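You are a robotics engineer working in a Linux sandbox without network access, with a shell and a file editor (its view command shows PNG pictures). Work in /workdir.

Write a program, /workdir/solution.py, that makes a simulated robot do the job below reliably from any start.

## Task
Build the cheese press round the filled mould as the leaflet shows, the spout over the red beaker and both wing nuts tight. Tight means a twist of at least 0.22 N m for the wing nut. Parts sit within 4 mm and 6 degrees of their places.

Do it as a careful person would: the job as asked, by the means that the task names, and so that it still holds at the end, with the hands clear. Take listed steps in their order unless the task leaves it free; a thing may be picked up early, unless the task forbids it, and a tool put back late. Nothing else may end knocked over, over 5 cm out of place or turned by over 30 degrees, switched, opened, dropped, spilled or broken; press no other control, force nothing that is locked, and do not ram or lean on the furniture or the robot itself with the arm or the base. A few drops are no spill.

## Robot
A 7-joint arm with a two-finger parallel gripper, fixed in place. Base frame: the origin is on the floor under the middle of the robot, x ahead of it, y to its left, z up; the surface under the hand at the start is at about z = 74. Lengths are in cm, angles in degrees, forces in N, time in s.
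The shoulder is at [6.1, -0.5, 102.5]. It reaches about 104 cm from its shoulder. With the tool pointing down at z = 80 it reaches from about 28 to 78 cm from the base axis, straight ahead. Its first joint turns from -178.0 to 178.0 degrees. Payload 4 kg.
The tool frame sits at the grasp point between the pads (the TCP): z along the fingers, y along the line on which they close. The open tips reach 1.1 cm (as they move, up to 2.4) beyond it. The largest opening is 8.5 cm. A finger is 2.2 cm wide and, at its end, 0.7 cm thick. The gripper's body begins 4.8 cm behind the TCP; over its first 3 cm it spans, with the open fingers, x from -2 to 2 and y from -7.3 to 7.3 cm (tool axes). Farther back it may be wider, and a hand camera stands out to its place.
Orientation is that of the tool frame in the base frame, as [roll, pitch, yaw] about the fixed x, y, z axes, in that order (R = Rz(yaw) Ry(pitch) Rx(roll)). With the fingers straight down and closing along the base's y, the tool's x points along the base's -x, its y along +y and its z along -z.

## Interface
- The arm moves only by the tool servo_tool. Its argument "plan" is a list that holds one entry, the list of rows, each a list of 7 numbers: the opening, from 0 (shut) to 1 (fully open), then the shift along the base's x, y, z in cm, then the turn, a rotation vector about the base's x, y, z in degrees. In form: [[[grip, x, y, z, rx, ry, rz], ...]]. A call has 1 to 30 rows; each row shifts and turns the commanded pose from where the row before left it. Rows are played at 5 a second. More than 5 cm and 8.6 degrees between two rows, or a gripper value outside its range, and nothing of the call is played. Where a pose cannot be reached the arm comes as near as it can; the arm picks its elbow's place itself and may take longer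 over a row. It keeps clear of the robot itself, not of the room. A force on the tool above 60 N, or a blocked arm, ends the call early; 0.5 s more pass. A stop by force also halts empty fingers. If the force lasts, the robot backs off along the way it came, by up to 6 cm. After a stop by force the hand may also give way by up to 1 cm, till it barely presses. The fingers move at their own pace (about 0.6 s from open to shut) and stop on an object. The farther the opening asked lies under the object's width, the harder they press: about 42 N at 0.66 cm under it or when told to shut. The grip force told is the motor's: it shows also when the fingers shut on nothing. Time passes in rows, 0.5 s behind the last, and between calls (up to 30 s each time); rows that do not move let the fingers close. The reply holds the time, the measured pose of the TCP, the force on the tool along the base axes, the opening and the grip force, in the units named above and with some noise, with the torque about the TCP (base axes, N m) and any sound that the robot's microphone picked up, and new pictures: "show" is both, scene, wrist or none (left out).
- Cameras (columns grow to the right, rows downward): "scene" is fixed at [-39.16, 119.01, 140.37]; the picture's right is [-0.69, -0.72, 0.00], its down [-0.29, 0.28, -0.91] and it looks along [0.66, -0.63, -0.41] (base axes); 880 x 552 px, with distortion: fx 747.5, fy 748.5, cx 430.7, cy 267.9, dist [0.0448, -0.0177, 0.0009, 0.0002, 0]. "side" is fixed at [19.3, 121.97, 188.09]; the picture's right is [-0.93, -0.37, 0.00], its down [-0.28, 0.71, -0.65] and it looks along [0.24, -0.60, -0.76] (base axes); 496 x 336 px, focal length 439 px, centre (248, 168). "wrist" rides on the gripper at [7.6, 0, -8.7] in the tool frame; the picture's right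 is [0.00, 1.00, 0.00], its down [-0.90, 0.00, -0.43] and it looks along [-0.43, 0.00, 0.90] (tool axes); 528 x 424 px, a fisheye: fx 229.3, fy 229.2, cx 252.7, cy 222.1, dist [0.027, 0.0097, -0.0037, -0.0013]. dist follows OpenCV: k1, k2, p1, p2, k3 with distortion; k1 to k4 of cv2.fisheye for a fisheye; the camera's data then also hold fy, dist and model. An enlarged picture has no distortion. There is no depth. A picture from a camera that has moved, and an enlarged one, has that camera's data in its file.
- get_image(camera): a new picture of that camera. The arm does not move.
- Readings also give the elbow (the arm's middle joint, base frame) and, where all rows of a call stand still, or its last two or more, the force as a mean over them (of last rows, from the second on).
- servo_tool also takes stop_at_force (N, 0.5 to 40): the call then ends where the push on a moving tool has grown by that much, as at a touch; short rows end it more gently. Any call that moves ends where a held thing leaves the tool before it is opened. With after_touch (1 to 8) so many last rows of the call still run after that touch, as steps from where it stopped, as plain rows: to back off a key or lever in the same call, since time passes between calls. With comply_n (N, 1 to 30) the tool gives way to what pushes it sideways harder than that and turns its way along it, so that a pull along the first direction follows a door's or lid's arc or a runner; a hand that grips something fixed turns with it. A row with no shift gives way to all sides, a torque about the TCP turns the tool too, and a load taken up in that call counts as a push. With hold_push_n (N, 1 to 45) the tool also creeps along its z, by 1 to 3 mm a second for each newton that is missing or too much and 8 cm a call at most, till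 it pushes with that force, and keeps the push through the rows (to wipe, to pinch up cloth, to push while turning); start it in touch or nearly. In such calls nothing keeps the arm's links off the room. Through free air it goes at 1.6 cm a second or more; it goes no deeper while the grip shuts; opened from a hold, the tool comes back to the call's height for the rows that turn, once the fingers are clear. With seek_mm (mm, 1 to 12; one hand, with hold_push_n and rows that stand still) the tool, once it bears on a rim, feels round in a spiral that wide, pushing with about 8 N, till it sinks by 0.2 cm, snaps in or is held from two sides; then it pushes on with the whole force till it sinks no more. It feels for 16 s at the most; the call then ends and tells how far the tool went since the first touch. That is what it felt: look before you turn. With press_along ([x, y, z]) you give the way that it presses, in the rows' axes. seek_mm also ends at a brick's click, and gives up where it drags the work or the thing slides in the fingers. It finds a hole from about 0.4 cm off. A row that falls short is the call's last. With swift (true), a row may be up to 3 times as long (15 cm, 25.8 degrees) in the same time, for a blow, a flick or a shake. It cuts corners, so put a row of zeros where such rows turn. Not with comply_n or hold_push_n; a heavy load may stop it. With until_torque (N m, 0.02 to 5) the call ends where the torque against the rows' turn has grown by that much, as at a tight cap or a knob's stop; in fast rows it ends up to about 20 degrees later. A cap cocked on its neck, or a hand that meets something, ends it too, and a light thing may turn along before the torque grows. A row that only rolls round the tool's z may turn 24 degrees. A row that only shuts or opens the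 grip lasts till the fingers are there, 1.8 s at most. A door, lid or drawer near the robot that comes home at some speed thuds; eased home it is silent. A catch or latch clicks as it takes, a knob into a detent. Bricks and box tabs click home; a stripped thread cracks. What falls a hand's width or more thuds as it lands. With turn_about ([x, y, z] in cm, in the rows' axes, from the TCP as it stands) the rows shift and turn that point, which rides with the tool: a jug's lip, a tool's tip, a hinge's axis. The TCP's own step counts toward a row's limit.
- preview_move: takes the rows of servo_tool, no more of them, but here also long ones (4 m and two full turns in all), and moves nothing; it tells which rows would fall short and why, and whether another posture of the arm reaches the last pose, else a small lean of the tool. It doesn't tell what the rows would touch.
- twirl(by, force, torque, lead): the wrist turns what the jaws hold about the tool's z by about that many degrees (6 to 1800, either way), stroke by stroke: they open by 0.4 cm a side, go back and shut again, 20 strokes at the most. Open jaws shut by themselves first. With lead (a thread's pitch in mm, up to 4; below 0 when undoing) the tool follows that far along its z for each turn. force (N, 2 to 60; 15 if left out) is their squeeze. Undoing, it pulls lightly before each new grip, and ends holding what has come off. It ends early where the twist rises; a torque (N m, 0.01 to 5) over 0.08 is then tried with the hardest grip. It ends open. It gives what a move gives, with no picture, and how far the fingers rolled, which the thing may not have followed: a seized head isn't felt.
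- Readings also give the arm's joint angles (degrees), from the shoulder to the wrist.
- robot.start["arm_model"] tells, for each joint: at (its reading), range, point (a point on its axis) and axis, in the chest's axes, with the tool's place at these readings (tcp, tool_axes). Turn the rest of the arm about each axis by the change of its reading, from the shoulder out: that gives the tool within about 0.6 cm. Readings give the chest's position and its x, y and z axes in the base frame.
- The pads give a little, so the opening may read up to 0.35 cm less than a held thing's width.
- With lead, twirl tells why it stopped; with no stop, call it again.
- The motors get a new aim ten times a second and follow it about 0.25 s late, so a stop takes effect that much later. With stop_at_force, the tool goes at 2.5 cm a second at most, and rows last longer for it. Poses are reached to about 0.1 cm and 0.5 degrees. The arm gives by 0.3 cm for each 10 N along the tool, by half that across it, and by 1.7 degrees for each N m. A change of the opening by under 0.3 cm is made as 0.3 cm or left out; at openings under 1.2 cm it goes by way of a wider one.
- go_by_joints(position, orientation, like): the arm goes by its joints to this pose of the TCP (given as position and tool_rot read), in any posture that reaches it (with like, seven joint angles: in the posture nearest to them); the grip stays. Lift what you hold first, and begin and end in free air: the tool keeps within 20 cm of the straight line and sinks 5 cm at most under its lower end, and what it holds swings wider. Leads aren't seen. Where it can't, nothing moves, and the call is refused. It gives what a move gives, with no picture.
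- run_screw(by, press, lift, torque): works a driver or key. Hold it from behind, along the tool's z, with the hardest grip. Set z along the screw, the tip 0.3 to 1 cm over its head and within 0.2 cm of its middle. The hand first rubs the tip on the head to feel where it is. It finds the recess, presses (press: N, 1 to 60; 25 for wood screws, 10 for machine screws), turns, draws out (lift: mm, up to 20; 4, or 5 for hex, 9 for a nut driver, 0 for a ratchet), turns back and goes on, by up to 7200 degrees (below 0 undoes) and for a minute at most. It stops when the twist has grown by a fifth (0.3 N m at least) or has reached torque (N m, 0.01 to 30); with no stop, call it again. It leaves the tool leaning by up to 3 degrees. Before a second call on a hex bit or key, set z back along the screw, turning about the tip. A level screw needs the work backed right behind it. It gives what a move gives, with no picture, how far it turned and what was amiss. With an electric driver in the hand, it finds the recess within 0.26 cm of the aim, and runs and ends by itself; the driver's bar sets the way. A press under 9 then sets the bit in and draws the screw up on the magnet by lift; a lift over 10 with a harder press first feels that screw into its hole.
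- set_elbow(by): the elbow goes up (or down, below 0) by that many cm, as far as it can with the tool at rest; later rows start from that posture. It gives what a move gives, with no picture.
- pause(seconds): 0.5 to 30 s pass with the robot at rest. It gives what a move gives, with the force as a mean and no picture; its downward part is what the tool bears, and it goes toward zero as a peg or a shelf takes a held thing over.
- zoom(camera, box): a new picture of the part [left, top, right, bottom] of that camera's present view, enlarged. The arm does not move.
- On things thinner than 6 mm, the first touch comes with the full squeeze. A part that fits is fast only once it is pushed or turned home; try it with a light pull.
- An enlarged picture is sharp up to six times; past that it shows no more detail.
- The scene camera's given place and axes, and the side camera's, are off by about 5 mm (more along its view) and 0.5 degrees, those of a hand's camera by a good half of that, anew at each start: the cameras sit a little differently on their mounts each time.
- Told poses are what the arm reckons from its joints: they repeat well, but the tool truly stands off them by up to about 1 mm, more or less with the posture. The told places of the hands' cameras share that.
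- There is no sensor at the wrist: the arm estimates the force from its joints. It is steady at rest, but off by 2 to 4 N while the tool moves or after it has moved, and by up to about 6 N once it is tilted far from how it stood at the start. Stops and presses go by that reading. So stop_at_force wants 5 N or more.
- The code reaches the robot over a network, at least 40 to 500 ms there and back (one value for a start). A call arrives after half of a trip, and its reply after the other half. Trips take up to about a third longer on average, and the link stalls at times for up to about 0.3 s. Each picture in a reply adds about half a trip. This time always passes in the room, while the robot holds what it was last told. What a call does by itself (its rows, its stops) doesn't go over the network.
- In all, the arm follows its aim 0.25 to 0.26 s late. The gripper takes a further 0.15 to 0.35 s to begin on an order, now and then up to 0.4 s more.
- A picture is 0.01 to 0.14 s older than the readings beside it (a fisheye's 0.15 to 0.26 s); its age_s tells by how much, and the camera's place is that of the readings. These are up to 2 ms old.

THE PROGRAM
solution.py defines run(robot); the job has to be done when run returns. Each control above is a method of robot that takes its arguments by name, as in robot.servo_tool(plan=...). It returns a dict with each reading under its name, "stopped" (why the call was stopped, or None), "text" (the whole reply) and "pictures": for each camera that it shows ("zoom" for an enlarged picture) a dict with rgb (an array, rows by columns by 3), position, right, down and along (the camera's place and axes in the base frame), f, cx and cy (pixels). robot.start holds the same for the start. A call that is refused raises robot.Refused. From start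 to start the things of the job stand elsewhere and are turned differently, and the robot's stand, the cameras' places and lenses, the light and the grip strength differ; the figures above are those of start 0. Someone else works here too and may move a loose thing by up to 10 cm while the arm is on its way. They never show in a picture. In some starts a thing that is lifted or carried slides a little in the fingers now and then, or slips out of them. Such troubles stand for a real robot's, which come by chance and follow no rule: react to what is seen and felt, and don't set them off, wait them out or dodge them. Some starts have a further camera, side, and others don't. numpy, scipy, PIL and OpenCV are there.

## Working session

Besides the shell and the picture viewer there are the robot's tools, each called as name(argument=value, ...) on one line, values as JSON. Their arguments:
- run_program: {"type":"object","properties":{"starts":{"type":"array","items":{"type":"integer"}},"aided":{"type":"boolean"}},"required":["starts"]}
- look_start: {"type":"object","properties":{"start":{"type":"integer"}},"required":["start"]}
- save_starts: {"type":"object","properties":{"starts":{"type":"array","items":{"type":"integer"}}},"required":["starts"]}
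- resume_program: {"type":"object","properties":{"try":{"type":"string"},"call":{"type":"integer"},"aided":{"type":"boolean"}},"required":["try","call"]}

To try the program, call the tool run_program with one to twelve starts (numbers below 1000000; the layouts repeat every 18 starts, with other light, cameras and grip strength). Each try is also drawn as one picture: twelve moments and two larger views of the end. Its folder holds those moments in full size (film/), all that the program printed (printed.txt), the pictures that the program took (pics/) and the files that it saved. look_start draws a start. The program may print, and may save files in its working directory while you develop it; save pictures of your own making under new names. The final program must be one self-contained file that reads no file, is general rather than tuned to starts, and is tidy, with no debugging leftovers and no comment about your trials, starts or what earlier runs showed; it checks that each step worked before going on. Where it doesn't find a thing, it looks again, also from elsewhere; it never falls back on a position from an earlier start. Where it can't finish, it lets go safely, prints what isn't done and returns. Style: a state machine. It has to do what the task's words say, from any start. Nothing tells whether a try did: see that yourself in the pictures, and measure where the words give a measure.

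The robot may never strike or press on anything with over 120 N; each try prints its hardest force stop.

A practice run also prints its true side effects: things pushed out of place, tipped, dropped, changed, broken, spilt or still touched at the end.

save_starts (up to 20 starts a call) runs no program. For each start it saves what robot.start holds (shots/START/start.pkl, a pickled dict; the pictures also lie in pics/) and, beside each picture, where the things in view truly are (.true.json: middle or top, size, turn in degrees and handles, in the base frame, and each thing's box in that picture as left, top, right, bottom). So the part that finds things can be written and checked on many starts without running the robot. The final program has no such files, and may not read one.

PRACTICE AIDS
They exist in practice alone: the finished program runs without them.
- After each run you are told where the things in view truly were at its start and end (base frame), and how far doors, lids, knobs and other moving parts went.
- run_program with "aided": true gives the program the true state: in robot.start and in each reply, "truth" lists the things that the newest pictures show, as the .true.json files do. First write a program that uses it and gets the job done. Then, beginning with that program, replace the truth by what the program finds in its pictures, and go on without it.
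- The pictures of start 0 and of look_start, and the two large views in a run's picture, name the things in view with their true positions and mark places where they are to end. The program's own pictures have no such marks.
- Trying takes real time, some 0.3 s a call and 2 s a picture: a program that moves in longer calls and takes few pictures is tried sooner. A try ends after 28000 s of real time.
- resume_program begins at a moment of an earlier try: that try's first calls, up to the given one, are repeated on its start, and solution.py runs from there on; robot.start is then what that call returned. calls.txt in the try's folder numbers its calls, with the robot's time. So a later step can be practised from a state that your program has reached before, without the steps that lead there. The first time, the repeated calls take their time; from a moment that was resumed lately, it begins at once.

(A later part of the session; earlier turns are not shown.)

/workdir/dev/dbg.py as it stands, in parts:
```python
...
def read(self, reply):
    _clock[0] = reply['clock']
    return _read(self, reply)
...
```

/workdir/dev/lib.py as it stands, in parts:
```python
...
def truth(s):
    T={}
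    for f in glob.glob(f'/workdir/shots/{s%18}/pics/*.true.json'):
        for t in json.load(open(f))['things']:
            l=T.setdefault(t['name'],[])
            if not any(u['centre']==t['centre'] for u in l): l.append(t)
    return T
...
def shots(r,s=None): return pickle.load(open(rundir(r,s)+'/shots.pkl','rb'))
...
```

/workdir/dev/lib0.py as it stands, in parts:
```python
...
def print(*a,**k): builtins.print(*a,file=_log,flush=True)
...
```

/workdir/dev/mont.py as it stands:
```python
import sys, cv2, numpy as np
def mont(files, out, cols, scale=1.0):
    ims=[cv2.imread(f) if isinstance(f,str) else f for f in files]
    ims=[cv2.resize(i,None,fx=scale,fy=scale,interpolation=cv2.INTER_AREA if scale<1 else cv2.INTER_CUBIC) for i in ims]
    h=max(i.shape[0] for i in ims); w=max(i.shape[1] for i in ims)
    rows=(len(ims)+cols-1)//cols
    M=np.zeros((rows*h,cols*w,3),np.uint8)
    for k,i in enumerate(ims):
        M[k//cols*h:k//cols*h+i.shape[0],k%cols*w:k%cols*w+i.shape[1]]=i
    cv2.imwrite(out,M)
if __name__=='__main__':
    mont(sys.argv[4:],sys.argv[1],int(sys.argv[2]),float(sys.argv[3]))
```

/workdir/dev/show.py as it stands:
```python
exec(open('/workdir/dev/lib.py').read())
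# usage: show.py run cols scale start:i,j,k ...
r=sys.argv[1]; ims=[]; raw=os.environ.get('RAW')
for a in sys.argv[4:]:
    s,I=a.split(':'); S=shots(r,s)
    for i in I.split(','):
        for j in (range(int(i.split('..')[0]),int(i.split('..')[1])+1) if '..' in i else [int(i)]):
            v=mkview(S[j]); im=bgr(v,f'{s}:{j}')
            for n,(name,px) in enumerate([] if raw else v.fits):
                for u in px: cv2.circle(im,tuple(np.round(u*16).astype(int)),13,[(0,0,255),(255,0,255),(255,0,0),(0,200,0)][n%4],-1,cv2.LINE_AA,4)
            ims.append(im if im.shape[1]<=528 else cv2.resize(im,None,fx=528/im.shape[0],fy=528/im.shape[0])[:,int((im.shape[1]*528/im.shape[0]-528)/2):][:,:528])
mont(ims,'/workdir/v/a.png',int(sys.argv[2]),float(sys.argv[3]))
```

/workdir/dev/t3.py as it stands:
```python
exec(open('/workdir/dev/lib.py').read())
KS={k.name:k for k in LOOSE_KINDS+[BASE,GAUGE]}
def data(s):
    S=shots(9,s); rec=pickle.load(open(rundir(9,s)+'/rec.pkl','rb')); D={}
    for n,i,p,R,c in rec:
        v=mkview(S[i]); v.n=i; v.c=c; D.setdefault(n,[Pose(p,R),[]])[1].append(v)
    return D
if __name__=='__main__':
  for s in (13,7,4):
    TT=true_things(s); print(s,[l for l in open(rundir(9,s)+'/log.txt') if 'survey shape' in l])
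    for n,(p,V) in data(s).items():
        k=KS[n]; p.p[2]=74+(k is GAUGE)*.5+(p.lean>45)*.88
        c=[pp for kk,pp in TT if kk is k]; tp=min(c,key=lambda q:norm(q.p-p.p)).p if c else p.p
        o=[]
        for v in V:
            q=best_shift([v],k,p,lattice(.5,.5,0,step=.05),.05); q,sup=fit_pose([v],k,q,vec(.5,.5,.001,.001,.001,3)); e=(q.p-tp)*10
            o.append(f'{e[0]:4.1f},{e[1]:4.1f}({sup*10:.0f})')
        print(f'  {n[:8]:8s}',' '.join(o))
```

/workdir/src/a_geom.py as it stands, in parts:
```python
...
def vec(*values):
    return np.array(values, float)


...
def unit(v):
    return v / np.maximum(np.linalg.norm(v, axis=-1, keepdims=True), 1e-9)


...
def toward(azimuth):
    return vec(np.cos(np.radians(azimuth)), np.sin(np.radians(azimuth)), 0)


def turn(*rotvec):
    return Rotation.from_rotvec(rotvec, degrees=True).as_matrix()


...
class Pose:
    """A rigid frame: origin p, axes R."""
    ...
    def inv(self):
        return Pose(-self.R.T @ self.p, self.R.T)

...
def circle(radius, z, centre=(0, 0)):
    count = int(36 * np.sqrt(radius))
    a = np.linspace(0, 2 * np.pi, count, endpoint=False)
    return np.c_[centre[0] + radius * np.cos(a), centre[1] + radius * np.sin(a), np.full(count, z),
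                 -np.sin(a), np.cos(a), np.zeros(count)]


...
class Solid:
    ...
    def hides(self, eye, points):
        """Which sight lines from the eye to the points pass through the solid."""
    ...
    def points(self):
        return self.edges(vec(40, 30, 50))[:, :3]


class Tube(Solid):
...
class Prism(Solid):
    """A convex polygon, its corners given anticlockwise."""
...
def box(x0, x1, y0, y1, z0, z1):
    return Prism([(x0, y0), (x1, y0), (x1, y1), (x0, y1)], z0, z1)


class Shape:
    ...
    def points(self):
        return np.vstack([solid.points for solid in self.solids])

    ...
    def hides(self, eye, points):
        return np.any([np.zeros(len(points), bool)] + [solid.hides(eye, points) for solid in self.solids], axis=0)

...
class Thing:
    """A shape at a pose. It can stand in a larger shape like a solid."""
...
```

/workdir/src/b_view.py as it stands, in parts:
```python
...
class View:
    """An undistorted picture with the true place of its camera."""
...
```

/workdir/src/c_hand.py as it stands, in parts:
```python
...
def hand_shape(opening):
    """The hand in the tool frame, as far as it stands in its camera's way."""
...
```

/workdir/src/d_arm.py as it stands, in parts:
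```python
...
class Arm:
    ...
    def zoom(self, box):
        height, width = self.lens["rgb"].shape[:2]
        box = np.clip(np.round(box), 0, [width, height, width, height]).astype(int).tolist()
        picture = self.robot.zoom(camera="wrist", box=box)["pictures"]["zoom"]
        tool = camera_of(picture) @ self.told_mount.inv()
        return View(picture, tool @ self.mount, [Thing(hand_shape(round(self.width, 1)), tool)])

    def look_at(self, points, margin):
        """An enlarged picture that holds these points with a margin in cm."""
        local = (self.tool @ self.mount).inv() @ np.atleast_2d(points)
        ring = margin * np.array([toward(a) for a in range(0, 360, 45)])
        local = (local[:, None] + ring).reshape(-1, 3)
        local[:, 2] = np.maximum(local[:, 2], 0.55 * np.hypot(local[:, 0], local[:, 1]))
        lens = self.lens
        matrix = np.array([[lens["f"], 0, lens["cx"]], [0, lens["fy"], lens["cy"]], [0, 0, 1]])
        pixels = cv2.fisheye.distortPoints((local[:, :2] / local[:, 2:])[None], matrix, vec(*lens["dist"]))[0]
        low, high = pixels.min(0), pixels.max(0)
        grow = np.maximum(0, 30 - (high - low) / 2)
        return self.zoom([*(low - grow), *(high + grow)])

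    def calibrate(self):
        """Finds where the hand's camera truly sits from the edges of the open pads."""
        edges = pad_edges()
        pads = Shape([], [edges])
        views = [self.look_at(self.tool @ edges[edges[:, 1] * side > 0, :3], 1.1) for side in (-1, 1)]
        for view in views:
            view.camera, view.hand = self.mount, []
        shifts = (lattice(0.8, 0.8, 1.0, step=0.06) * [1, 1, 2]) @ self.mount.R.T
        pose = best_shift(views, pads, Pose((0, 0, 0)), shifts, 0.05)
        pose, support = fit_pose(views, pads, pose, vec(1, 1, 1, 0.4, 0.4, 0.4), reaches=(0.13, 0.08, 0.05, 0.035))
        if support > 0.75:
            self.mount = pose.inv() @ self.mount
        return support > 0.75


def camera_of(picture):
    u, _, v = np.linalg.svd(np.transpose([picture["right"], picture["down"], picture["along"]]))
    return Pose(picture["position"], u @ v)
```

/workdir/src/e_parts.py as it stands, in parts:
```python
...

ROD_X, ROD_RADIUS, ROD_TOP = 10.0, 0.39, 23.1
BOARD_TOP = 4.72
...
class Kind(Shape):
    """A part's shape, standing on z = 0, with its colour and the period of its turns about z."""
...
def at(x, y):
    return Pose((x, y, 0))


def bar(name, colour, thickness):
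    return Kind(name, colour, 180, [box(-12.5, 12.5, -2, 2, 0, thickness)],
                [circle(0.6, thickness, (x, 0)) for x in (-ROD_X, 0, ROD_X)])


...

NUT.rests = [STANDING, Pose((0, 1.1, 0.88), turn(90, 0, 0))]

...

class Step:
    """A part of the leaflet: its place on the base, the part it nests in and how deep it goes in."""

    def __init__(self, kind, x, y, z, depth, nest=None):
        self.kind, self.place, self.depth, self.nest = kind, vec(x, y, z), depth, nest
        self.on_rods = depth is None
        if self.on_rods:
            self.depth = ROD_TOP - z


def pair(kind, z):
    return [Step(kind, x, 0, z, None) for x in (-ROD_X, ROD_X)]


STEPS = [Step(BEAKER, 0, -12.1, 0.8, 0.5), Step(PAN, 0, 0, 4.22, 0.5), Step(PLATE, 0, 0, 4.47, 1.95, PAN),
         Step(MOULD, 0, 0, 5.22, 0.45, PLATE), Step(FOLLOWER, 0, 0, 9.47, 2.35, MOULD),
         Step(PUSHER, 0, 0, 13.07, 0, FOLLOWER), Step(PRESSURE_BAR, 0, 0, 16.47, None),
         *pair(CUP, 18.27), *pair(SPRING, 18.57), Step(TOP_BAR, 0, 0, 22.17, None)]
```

View /workdir/v/b.png

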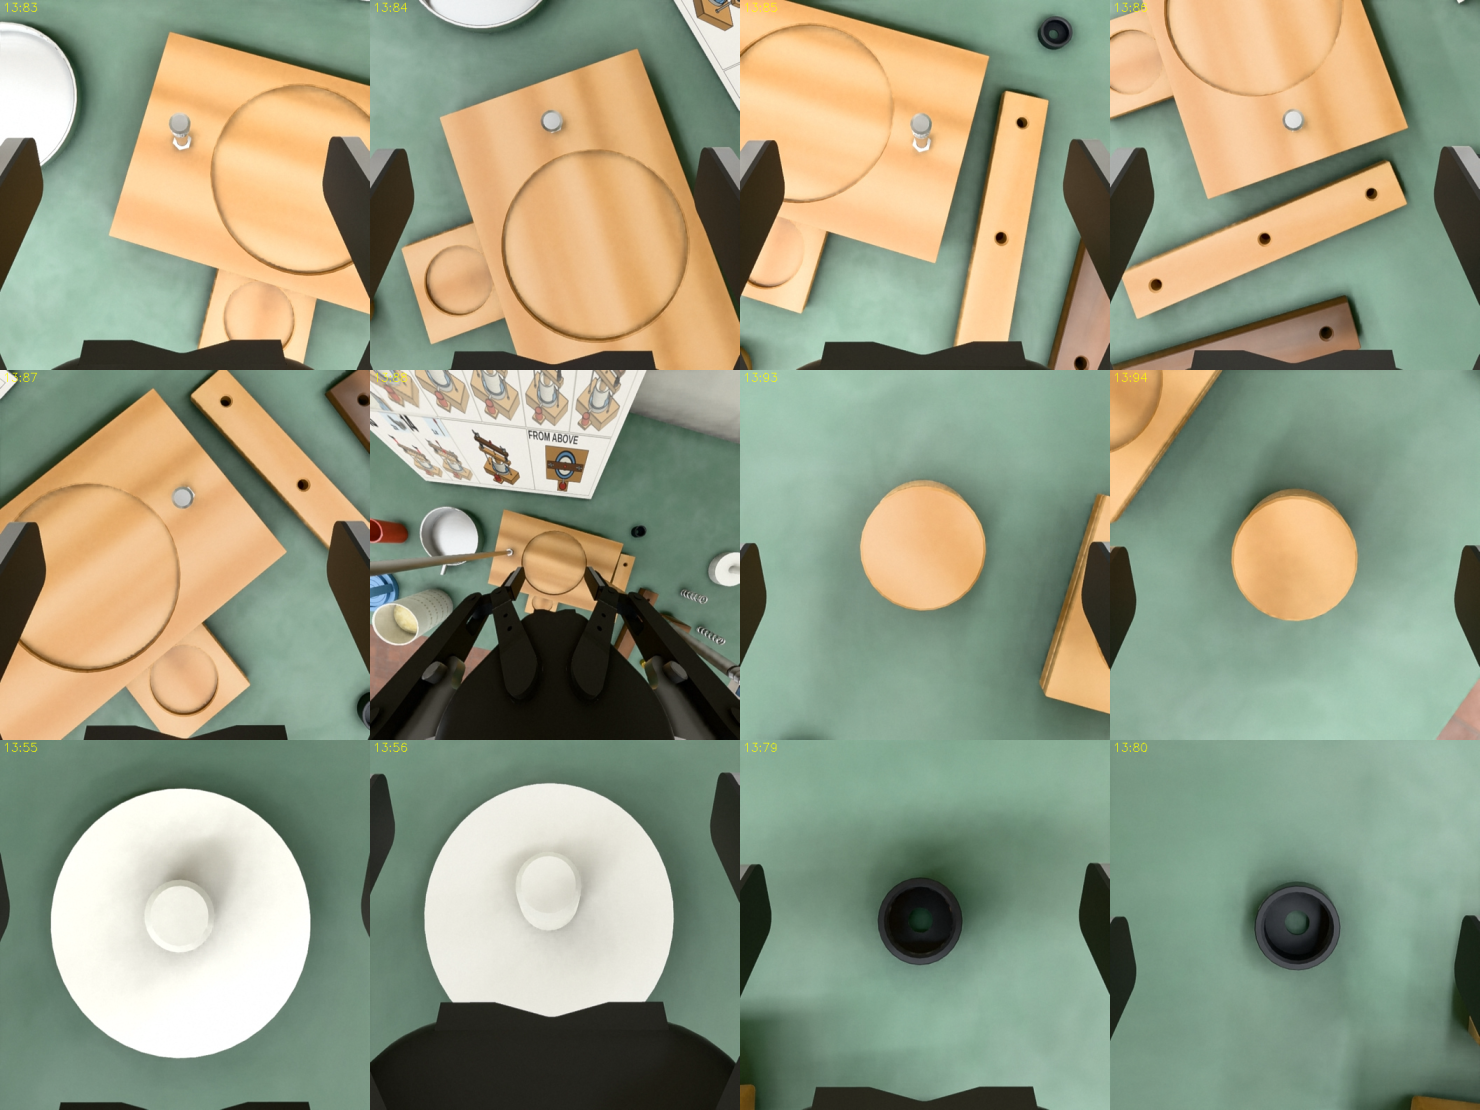

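View /workdir/runs/002_start0/pics/001_zoom.png

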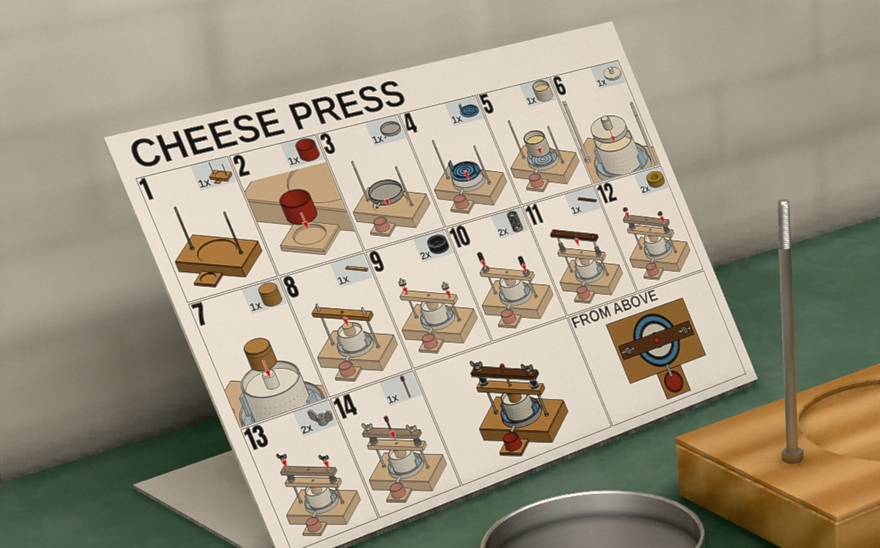

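```bash
cd /workdir; ls runs/003_start0/pics | head -80 | tr '\n' ' '; cat runs/003_start0/solution.py | head -40; cat runs/008_start13/log.txt | tail -60
```

```text
000_scene.json 000_scene.png 000_side.json 000_side.png 000_wrist.json 000_wrist.png 003_wrist.json 003_wrist.png 004_zoom.json 004_zoom.png 005_zoom.json 005_zoom.png 006_zoom.json 006_zoom.png 007_zoom.json 007_zoom.png 012_wrist.json 012_wrist.png 019_zoom.json 019_zoom.png 022_zoom.json 022_zoom.png 024_zoom.json 024_zoom.png import numpy as np, time, pickle, cv2
from scipy.spatial.transform import Rotation as Ro
np.set_printoptions(precision=3,suppress=True,linewidth=200)
def rot(v): return Ro.from_rotvec(v,degrees=True).as_matrix()
def rvec(R): return Ro.from_matrix(R).as_rotvec(degrees=True)
def down(az,tilt=0.0):
    """tool x (camera side) toward azimuth az; tilt>0 points fingers toward az"""
    R=np.diag([1.,-1,-1])
    return rot([0,0,az])@rot([0,-tilt,0])@R
class Arm:
    def __init__(s,robot):
        s.r=robot; s.take(robot.start); s.grip=min(1,s.last['width']/8.5); s.log=[]
        m=robot.start['arm_model']; s.m=m
        s.cp=np.array(robot.start['chest position']); s.cR=np.array(robot.start['chest axes']).T
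    def take(s,r):
        s.last=r; s.p=np.array(r['position'],float); s.R=Ro.from_euler('xyz',r['tool_rot'],degrees=True).as_matrix(); s.q=np.array(r['joint angles'])
        return r
    def fk(s,q):
        m=s.m; R=np.eye(3); t=np.zeros(3); ax=[];pt=[]
        for i in range(7):
            a=np.array(m['axis'][i]); a/=np.linalg.norm(a); p=np.array(m['point'][i])
            ax.append(R@a); pt.append(R@p+t)
            Ri=rot(a*(q[i]-m['at'][i])); t=t+R@(p-Ri@p); R=R@Ri
        return R@np.array(m['tcp'])+t+s.cp, R@np.array(m['tool_axes']).T, np.array(ax), np.array(pt)+s.cp
    def say(s,tag=''):
        r=s.last
        print(tag,'t',r['clock'],'p',s.p,'rot',r['tool_rot'],'q',s.q,'F',r['contact_force'],'T',r['torque'],'w',r['width'],r['finger_force'],r['stopped'])
    def move(s,p=None,R=None,grip=None,step=3.0,turn=8.0,hold=1,via=None,**k):
        p=s.p if p is None else np.array(p,float); R=s.R if R is None else R
        if grip is not None: s.grip=grip
        d=p-s.p; w=rvec(R@s.R.T)
        n=int(max(1,np.ceil(np.linalg.norm(d)/step),np.ceil(np.linalg.norm(w)/turn)))
        rows=[[s.grip,*(d/n),*(w/n)]]*n+[[s.grip,0,0,0,0,0,0]]*hold
        rows=[[float(x) for x in r] for r in rows]
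        for i in range(0,len(rows),30):
            r=s.take(s.r.servo_tool(plan=[rows[i:i+30]],**k))
            if r['stopped']: break
        return r
    def joints(s,p,R,like):
        return s.take(s.r.go_by_joints(position=[float(x) for x in p],orientation=[float(x) for x in Ro.from_matrix(R).as_euler('xyz',degrees=True)],like=[float(x) for x in like]))
[111]   fit release pan #49 sup 0.84 [64.54 14.71 78.22] yaw -92.1 lean 0.3
[111] == draining plate cost 3.9 tilt -22 az -71->88 [5.66 0.   4.25]
[121]   fit approach draining plate #50 sup 0.81 [44.14 62.76 73.96] yaw 108.2 lean 0.0
[126]   feel short 0.0 off mm [ 0.2  -0.18 -0.73] F [-2.4 -0.1  0.8]
[127]   grip 1.4 2.39 40.2
[129]   fit g draining plate #51 sup 0.79 [44.11 62.76 77.97] yaw 108.5 lean 0.4
[129]     held d [-0.17 -0.06 -0.02] [-0.73 -0.12 -0.41]
[138]   fit g draining plate #52 sup 0.78 [64.57 14.62 82.  ] yaw -91.5 lean 0.2
[138]     held d [-0.16 -0.05 -0.  ] [-0.7  -0.03 -0.52]
[138]   fit measure_press press #53 sup 0.89 [64.47 14.74 74.04] yaw -91.7 lean 0.0
[145]   feel short 0.67 off mm [-0.09  0.04  6.67] F [-0.7  0.4  1.2]
[148]   fit release draining plate #54 sup 0.65 [64.78 14.83 78.7 ] yaw -92.0 lean 0.9
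[148] == mould cost 0.0 tilt 2 az 60->28 [4.85 0.04 7.02]
[155]   fit approach mould #55 sup 0.83 [43.35 45.14 73.98] yaw 148.8 lean 0.0
[159]   feel short 0.0 off mm [ 0.4  -0.02 -0.49] F [-0.3  0.1  1.4]
[160]   grip -0.7 0.4 41.0
[162]   fit g mould #56 sup 0.74 [43.4  45.11 77.96] yaw 148.8 lean 0.2
[162]     held d [ 0.03 -0.06 -0.04] [ 0.01 -0.13 -0.08]
[167]   fit g mould #57 sup 0.80 [64.88 14.65 82.41] yaw 118.1 lean 0.4
[167]     held d [ 0.04 -0.06 -0.05] [ 0.15 -0.09  0.03]
[167]   fit measure_press press #58 sup 0.84 [64.43 14.59 74.06] yaw -91.8 lean 0.0
[173]   feel short 0.62 off mm [0.28 0.15 6.23] F [-1.1 -0.8 -2.4]
[176]   fit release mould #59 sup 0.78 [64.85 14.59 79.39] yaw 118.6 lean 0.3
[176] == follower cost 0.0 tilt 18 az -29->13 [-0.39  0.    4.15]
[184]   fit approach follower #60 sup 0.75 [ 73.64 -32.4   73.98] yaw -24.1 lean 0.0
[188]   feel short 0.0 off mm [ 0.4   0.07 -1.97] F [-0.8  1.3  1.6]
[189]   grip 1.2 2.16 38.4
[191]   fit g follower #61 sup 0.93 [ 73.53 -32.54  78.07] yaw -23.9 lean 0.9
[191]     held d [ 0.05 -0.03 -0.17] [-0.63 -0.89 -0.02]
[198]   fit g follower #62 sup 0.70 [64.98 14.5  87.13] yaw 13.1 lean 1.6
[198]     held d [ 0.24 -0.18 -0.23] [-1.82 -1.85 -0.48]
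[198]   fit measure_press press #63 sup 0.84 [64.39 14.54 74.08] yaw -91.7 lean 0.0
[207]   feel short 0.76 off mm [0.41 0.19 7.61] F [-2.   1.1  0.2]
[209]   fit g follower #64 sup 0.63 [64.86 14.43 86.61] yaw 13.2 lean 0.9
[209]     held d [ 0.49 -0.26 -0.41] [-2.16 -2.99 -0.41]
[209]   fit measure_press press #65 sup 0.79 [64.38 14.55 74.11] yaw -91.8 lean 0.0
[217]   feel short 1.04 off mm [ 0.19  0.39 10.44] F [-1.   1.2  1.1]
[219]   fit g follower #66 sup 0.69 [64.83 14.4  86.47] yaw 13.0 lean 0.9
[219]     held d [ 0.51 -0.3  -0.49] [-2.63 -2.6  -0.29]
[219]   fit measure_press press #67 sup 0.78 [64.38 14.53 74.1 ] yaw -91.7 lean 0.0
[228]   feel short 1.14 off mm [ 0.1   0.22 11.36] F [-0.4  1.  -0.2]
[230]   fit g follower #68 sup 0.51 [64.87 14.41 86.58] yaw 12.2 lean 1.7
[230]     held d [ 0.66 -0.28 -0.64] [-1.42 -2.67  0.82]
[230]   fit measure_press press #69 sup 0.75 [64.4  14.51 74.14] yaw -91.9 lean 0.0
[238]   feel short 1.21 off mm [-0.18  0.23 12.06] F [-2.3  0.9  1.9]
[239] SETBACK the follower does not go into its place
[239] Traceback (most recent call last):
  File "solution.py", line 1323, in run
    try: _run(robot)
         ~~~~^^^^^^^
  File "solution.py", line 1255, in run
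    Job(robot).run()
    ~~~~~~~~~~~~~~^^
  File "solution.py", line 1114, in run
    state = state()
  File "solution.py", line 1240, in insert
    raise Setback(f"the {step.kind.name} does not go into its place")
<run_path>.Setback: the follower does not go into its place

[239] cpu 16.83
```

```bash
cd /workdir; git init -q 2>/dev/null; cp -r src src_v1; python3 - <<'E'
import re
p='src/e_parts.py'; s=open(p).read()
a=s.index('def bar('); b=s.index('NUT.rests =')
s=s[:a]+'''def bar(name, colour, half_width, thickness, hole):
    return Kind(name, colour, 180, [box(-12.47, 12.47, -half_width, half_width, 0, thickness)],
                [circle(hole, thickness, (x, 0)) for x in (-ROD_X, 0, ROD_X)])


def wing(yaw):
    corners = [(0.8, 0.2), (2.1, 0.78), (2.25, 2.0), (2.17, 2.23), (1.95, 2.35), (1.42, 2.35), (0.8, 1.34)]
    return Prism(corners, -0.2, 0.2, Pose((0, 0, 0), turn(0, 0, yaw) @ turn(90, 0, 0)))


BASE = Kind("base", "light wood", 360,
            [box(-13.5, 13.5, -8.5, 8.5, 0, BOARD_TOP), box(-4.2, 4.2, -16, -8.3, 0, 1.3)]
            + [Tube(ROD_RADIUS, 4, ROD_TOP, frame=at(x, 0)) for x in (-ROD_X, ROD_X)],
            [circle(7.36, BOARD_TOP), circle(2.96, 1.3, (0, -12.1))])
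BEAKER = Kind("beaker", "red", 0, [Tube(2.8, 0, 3.52, 2.49), Tube(2.6, 0, 0.36)], [circle(2.47, 0.37)])
PAN = Kind("pan", "pale", 360, [Tube(7.16, 0, 2.22, 6.93), Tube(7.0, 0, 0.31),
                                Tube(0.37, 7.0, 10.55, frame=Pose((0, 0, 1.26), turn(90, 0, 0)))])
PLATE = Kind("draining plate", "blue", 180,
             [Tube(6.72, 0, 0.78), Tube(5.29, 0.6, 1.1, 5.1),
              box(5.84, 6.33, -1.18, 1.18, 0.6, 4.15), box(-6.33, -5.84, -1.18, 1.18, 0.6, 4.15)])
MOULD = Kind("mould", "pale", 0, [Tube(5.0, 0, 6.52, 4.68), Tube(4.8, 0.1, 4.2)])
FOLLOWER = Kind("follower", "pale", 0, [Tube(4.6, 0, 1.16), Tube(1.1, 1.0, 3.4)])
PUSHER = Kind("pusher", "light wood", 0, [Tube(2.2, 0, 3.27)])
PRESSURE_BAR = bar("pressure bar", "light wood", 1.99, 1.7, 0.47)
TOP_BAR = bar("top bar", "dark wood", 1.96, 1.56, 0.52)
CUP = Kind("spring cup", "black", 0, [Tube(1.495, 0, 1.14, 1.27), Tube(1.35, 0, 0.2, 0.45)])
SPRING = Kind("spring", "pale", 0, [Tube(1.06, 0.1, 3.48, 0.83)])
WASHER = Kind("washer", "brass", 0, [Tube(1.19, 0, 0.68, 0.45)])
NUT = Kind("wing nut", "pale", 180, [Tube(0.86, 0, 1.4, 0.41), wing(0), wing(180)])
GAUGE = Kind("gauge rod", "red", 0, [Tube(0.79, 7.8, 9.3), Tube(0.37, 0, 8.0)])
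HOLDER = Kind("gauge holder", "dark wood", 90, [box(-2.48, 2.48, -2.48, 2.48, 0, 3.45)])

'''+s[b:]
open(p,'w').write(s)
E
grep -n "gauge" -i dev/t4.py | head; python3 - <<'E'
exec(open('/workdir/dev/lib.py').read())
T=truth(0)
for k in ('gauge rod','cheese follower','pusher block','press spring','cheese press base'): print(T[k][0])
E
```

```text
17:'gauge holder':(dict(a=2.5,h=3.45),lambda p:Shape([box(-p.a,p.a,-p.a,p.a,0,p.h)])),
18:'gauge rod':(dict(R=.8,z=8.2,h=9.8,r=.35),lambda p:Shape([Tube(p.R,p.z,p.h),Tube(p.r,2.95,8.5)])),
32:        k=KS[n]; p.p[2]=74+(k is GAUGE)*.5+(p.lean>45)*.88
{'name': 'gauge rod', 'centre': [64.2, -10.9, 79.4], 'size': [1.6, 1.6, 9.8], 'yaw': -57.0, 'tilt': 0, 'foot_top_z': [74.5, 84.3], 'box': [233, 261, 243, 289]}
{'name': 'cheese follower', 'centre': [76.9, -19.0, 75.8], 'size': [9.2, 9.2, 3.6], 'yaw': 71.0, 'tilt': 0, 'foot_top_z': [74.0, 77.6], 'box': [188, 282, 228, 314]}
{'name': 'pusher block', 'centre': [44.0, 37.8, 75.7], 'size': [4.4, 4.4, 3.4], 'yaw': -153.0, 'tilt': 0, 'foot_top_z': [74.0, 77.4], 'box': [449, 159, 474, 185]}
{'name': 'press spring', 'centre': [78.3, -1.4, 75.8], 'size': [2.2, 2.2, 3.6], 'yaw': 45.0, 'tilt': 0, 'foot_top_z': [74.0, 77.6], 'box': [276, 299, 288, 316]}
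{'name': 'cheese press base', 'centre': [60.7, 25.0, 85.6], 'size': [27.0, 24.5, 23.1], 'yaw': -90.0, 'tilt': 0, 'foot_top_z': [74.0, 97.1], 'box': [336, 182, 495, 350]}
```

```bash
cd /workdir; RAW=1 python3 dev/show.py 9 4 0.7 13:40..42,57,58,60,62,49,50,54,43,48
```

```text
(no output)
```

View /workdir/v/a.png

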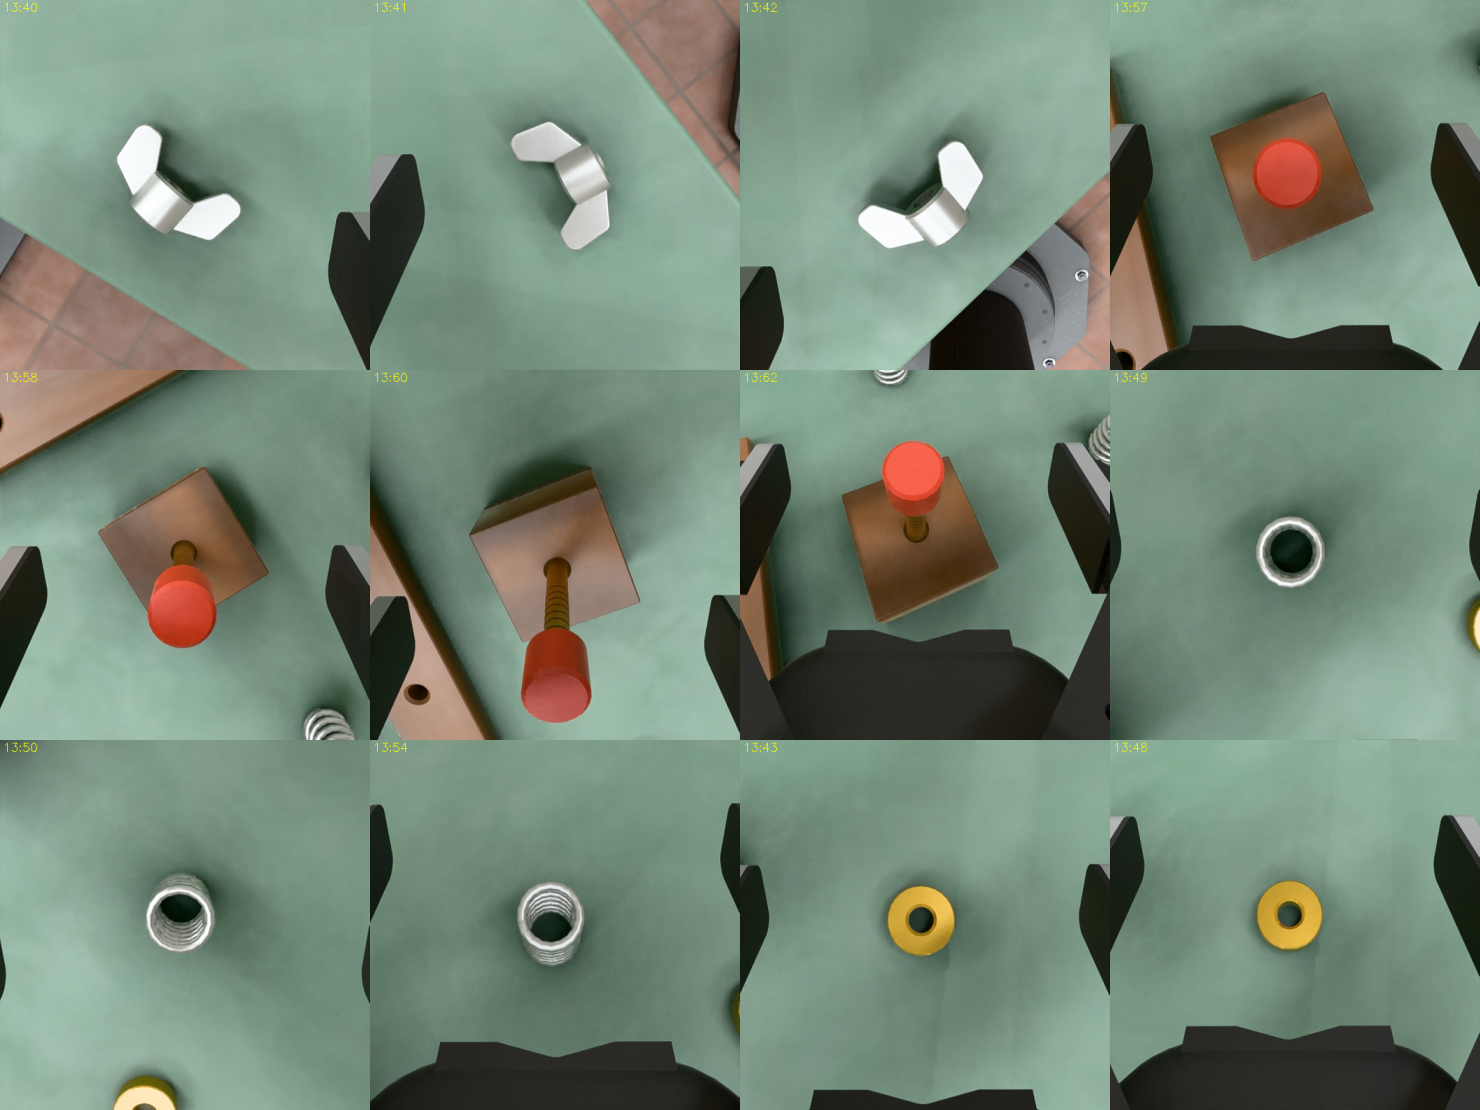

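```bash
cd /workdir; python3 - <<'E'
p='src/e_parts.py'; s=open(p).read()
s=s.replace('[Tube(0.79, 7.8, 9.3), Tube(0.37, 0, 8.0)]','[Tube(0.79, 8.3, 9.75), Tube(0.37, 0, 8.4)]')
a=s.index('class Step:')
s=s[:a]+'''class Step:
    """A part of the leaflet: its place on the base, and the part and height of the mouth that takes it."""

    def __init__(self, kind, x, y, z, nest=BASE, mouth=ROD_TOP + 0.1):
        self.kind, self.place, self.nest, self.depth = kind, vec(x, y, z), nest, mouth - z


def pair(kind, z):
    return [Step(kind, x, 0, z) for x in (-ROD_X, ROD_X)]


STEPS = [Step(BEAKER, 0, -12.1, 0.9, BASE, 1.3), Step(PAN, 0, 0, 4.3, BASE, BOARD_TOP),
         Step(PLATE, 0, 0, 4.7, PAN, 6.55), Step(MOULD, 0, 0, 5.45, PLATE, 5.9),
         Step(FOLLOWER, 0, 0, 9.65, MOULD, 12.05), Step(PUSHER, 0, 0, 10.85, FOLLOWER, 13.25),
         Step(PRESSURE_BAR, 0, 0, 14.25), *pair(CUP, 16.05), *pair(SPRING, 16.3), Step(TOP_BAR, 0, 0, 19.9),
         *pair(WASHER, 21.5)]


'''
s=s.replace('ROD_TOP = 10.0, 0.39, 23.1','ROD_TOP = 10.0, 0.39, 23.0')
open(p,'w').write(s)

p='src/d_arm.py'; s=open(p).read()
a=s.index('    def look_at('); b=s.index('    def calibrate(')
s=s[:a]+'''    def look_at(self, points, margin):
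        """An enlarged picture that holds these points, as far as it can, with a margin in cm."""
        local = (self.tool @ self.mount).inv() @ np.atleast_2d(points)
        ahead = unit(local)[:, 2] > 0.55
        local = local[ahead] if ahead.any() else vec(0, 0, 3 * margin + 1)[None]
        ring = margin * np.array([toward(a) for a in range(0, 360, 45)])
        local = (local[:, None] + ring).reshape(-1, 3)
        lens = self.lens
        matrix = np.array([[lens["f"], 0, lens["cx"]], [0, lens["fy"], lens["cy"]], [0, 0, 1]])
        pixels = cv2.fisheye.distortPoints((local[:, :2] / local[:, 2:])[None], matrix, vec(*lens["dist"]))[0]
        low, high = pixels.min(0), pixels.max(0)
        half = np.clip((high - low) / 2, 30, 190)
        return self.zoom([*((low + high) / 2 - half), *((low + high) / 2 + half)])

    def sight(self, tool):
        """Where the camera is with the tool at this pose, and the hand that stands in its way."""
        return tool @ self.mount, Thing(hand_shape(round(self.width, 1)), tool)

    def sees(self, points, tool, obstacles=()):
        """Which of the points the camera would see with the tool at this pose."""
        camera, hand = self.sight(tool)
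        seen = unit(camera.inv() @ points)[:, 2] > 0.62
        for thing in [hand, *obstacles]:
            seen[seen] = ~thing.hides(camera.p, points[seen])
        return seen

'''+s[b:]
s=s.replace('''        tool = camera_of(picture) @ self.told_mount.inv()
        return View(picture, tool @ self.mount, [Thing(hand_shape(round(self.width, 1)), tool)])''','''        view, hand = self.sight(camera_of(picture) @ self.told_mount.inv())
        return View(picture, view, [hand])''').replace('view, hand = self.sight(camera_of','camera, hand = self.sight(camera_of').replace('View(picture, view, [hand])','View(picture, camera, [hand])')
open(p,'w').write(s)
E
sed -n '/def zoom/,/def look_at/p' src/d_arm.py; python3 - <<'E'
exec(open('/workdir/dev/lib.py').read())
S=shots(9,13)
for i in (40,83,88): print(S[i]['f'],S[i]['centre'],cv2.imdecode(S[i]['png'],1).shape, (Pose(*S[i]['tool']).inv()@Pose(*S[i]['cam'])).p, Pose(*S[i]['tool']).R[:,2])
E
cat runs/002_start0/pics/001_zoom.json | head -30; cat runs/003_start0/pics/004_zoom.json
```

```text
    def zoom(self, box):
        height, width = self.lens["rgb"].shape[:2]
        box = np.clip(np.round(box), 0, [width, height, width, height]).astype(int).tolist()
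        picture = self.robot.zoom(camera="wrist", box=box)["pictures"]["zoom"]
        camera, hand = self.sight(camera_of(picture) @ self.told_mount.inv())
        return View(picture, camera, [hand])

    def look_at(self, points, margin):
734.5 [219.2 202.3] (528, 528, 3) [ 7.49  0.04 -8.94] [ 0.32  0.2  -0.93]
588.5 [260.8 114.3] (528, 528, 3) [ 7.49  0.04 -8.94] [ 0.57  0.15 -0.81]
123.1 [263.3 263.3] (528, 528, 3) [ 7.49  0.04 -8.94] [ 0.34  0.08 -0.94]
{"position": [-39.16, 119.01, 140.37], "right": [-0.6945, -0.7194, 0.0], "down": [-0.2919, 0.2818, -0.914], "along": [0.6576, -0.6348, -0.4057], "f": 2163.1, "cx": 974.1, "cy": 397.9, "age_s": 0.049}{"position": [57.54, 0.05, 113.62], "right": [-0.0004, -1.0, 0.0001], "down": [-0.9033, 0.0004, 0.4288], "along": [-0.4288, 0.0001, -0.9034], "f": 1342.4, "cx": 194.5, "cy": 307.1, "age_s": 0.256}
```

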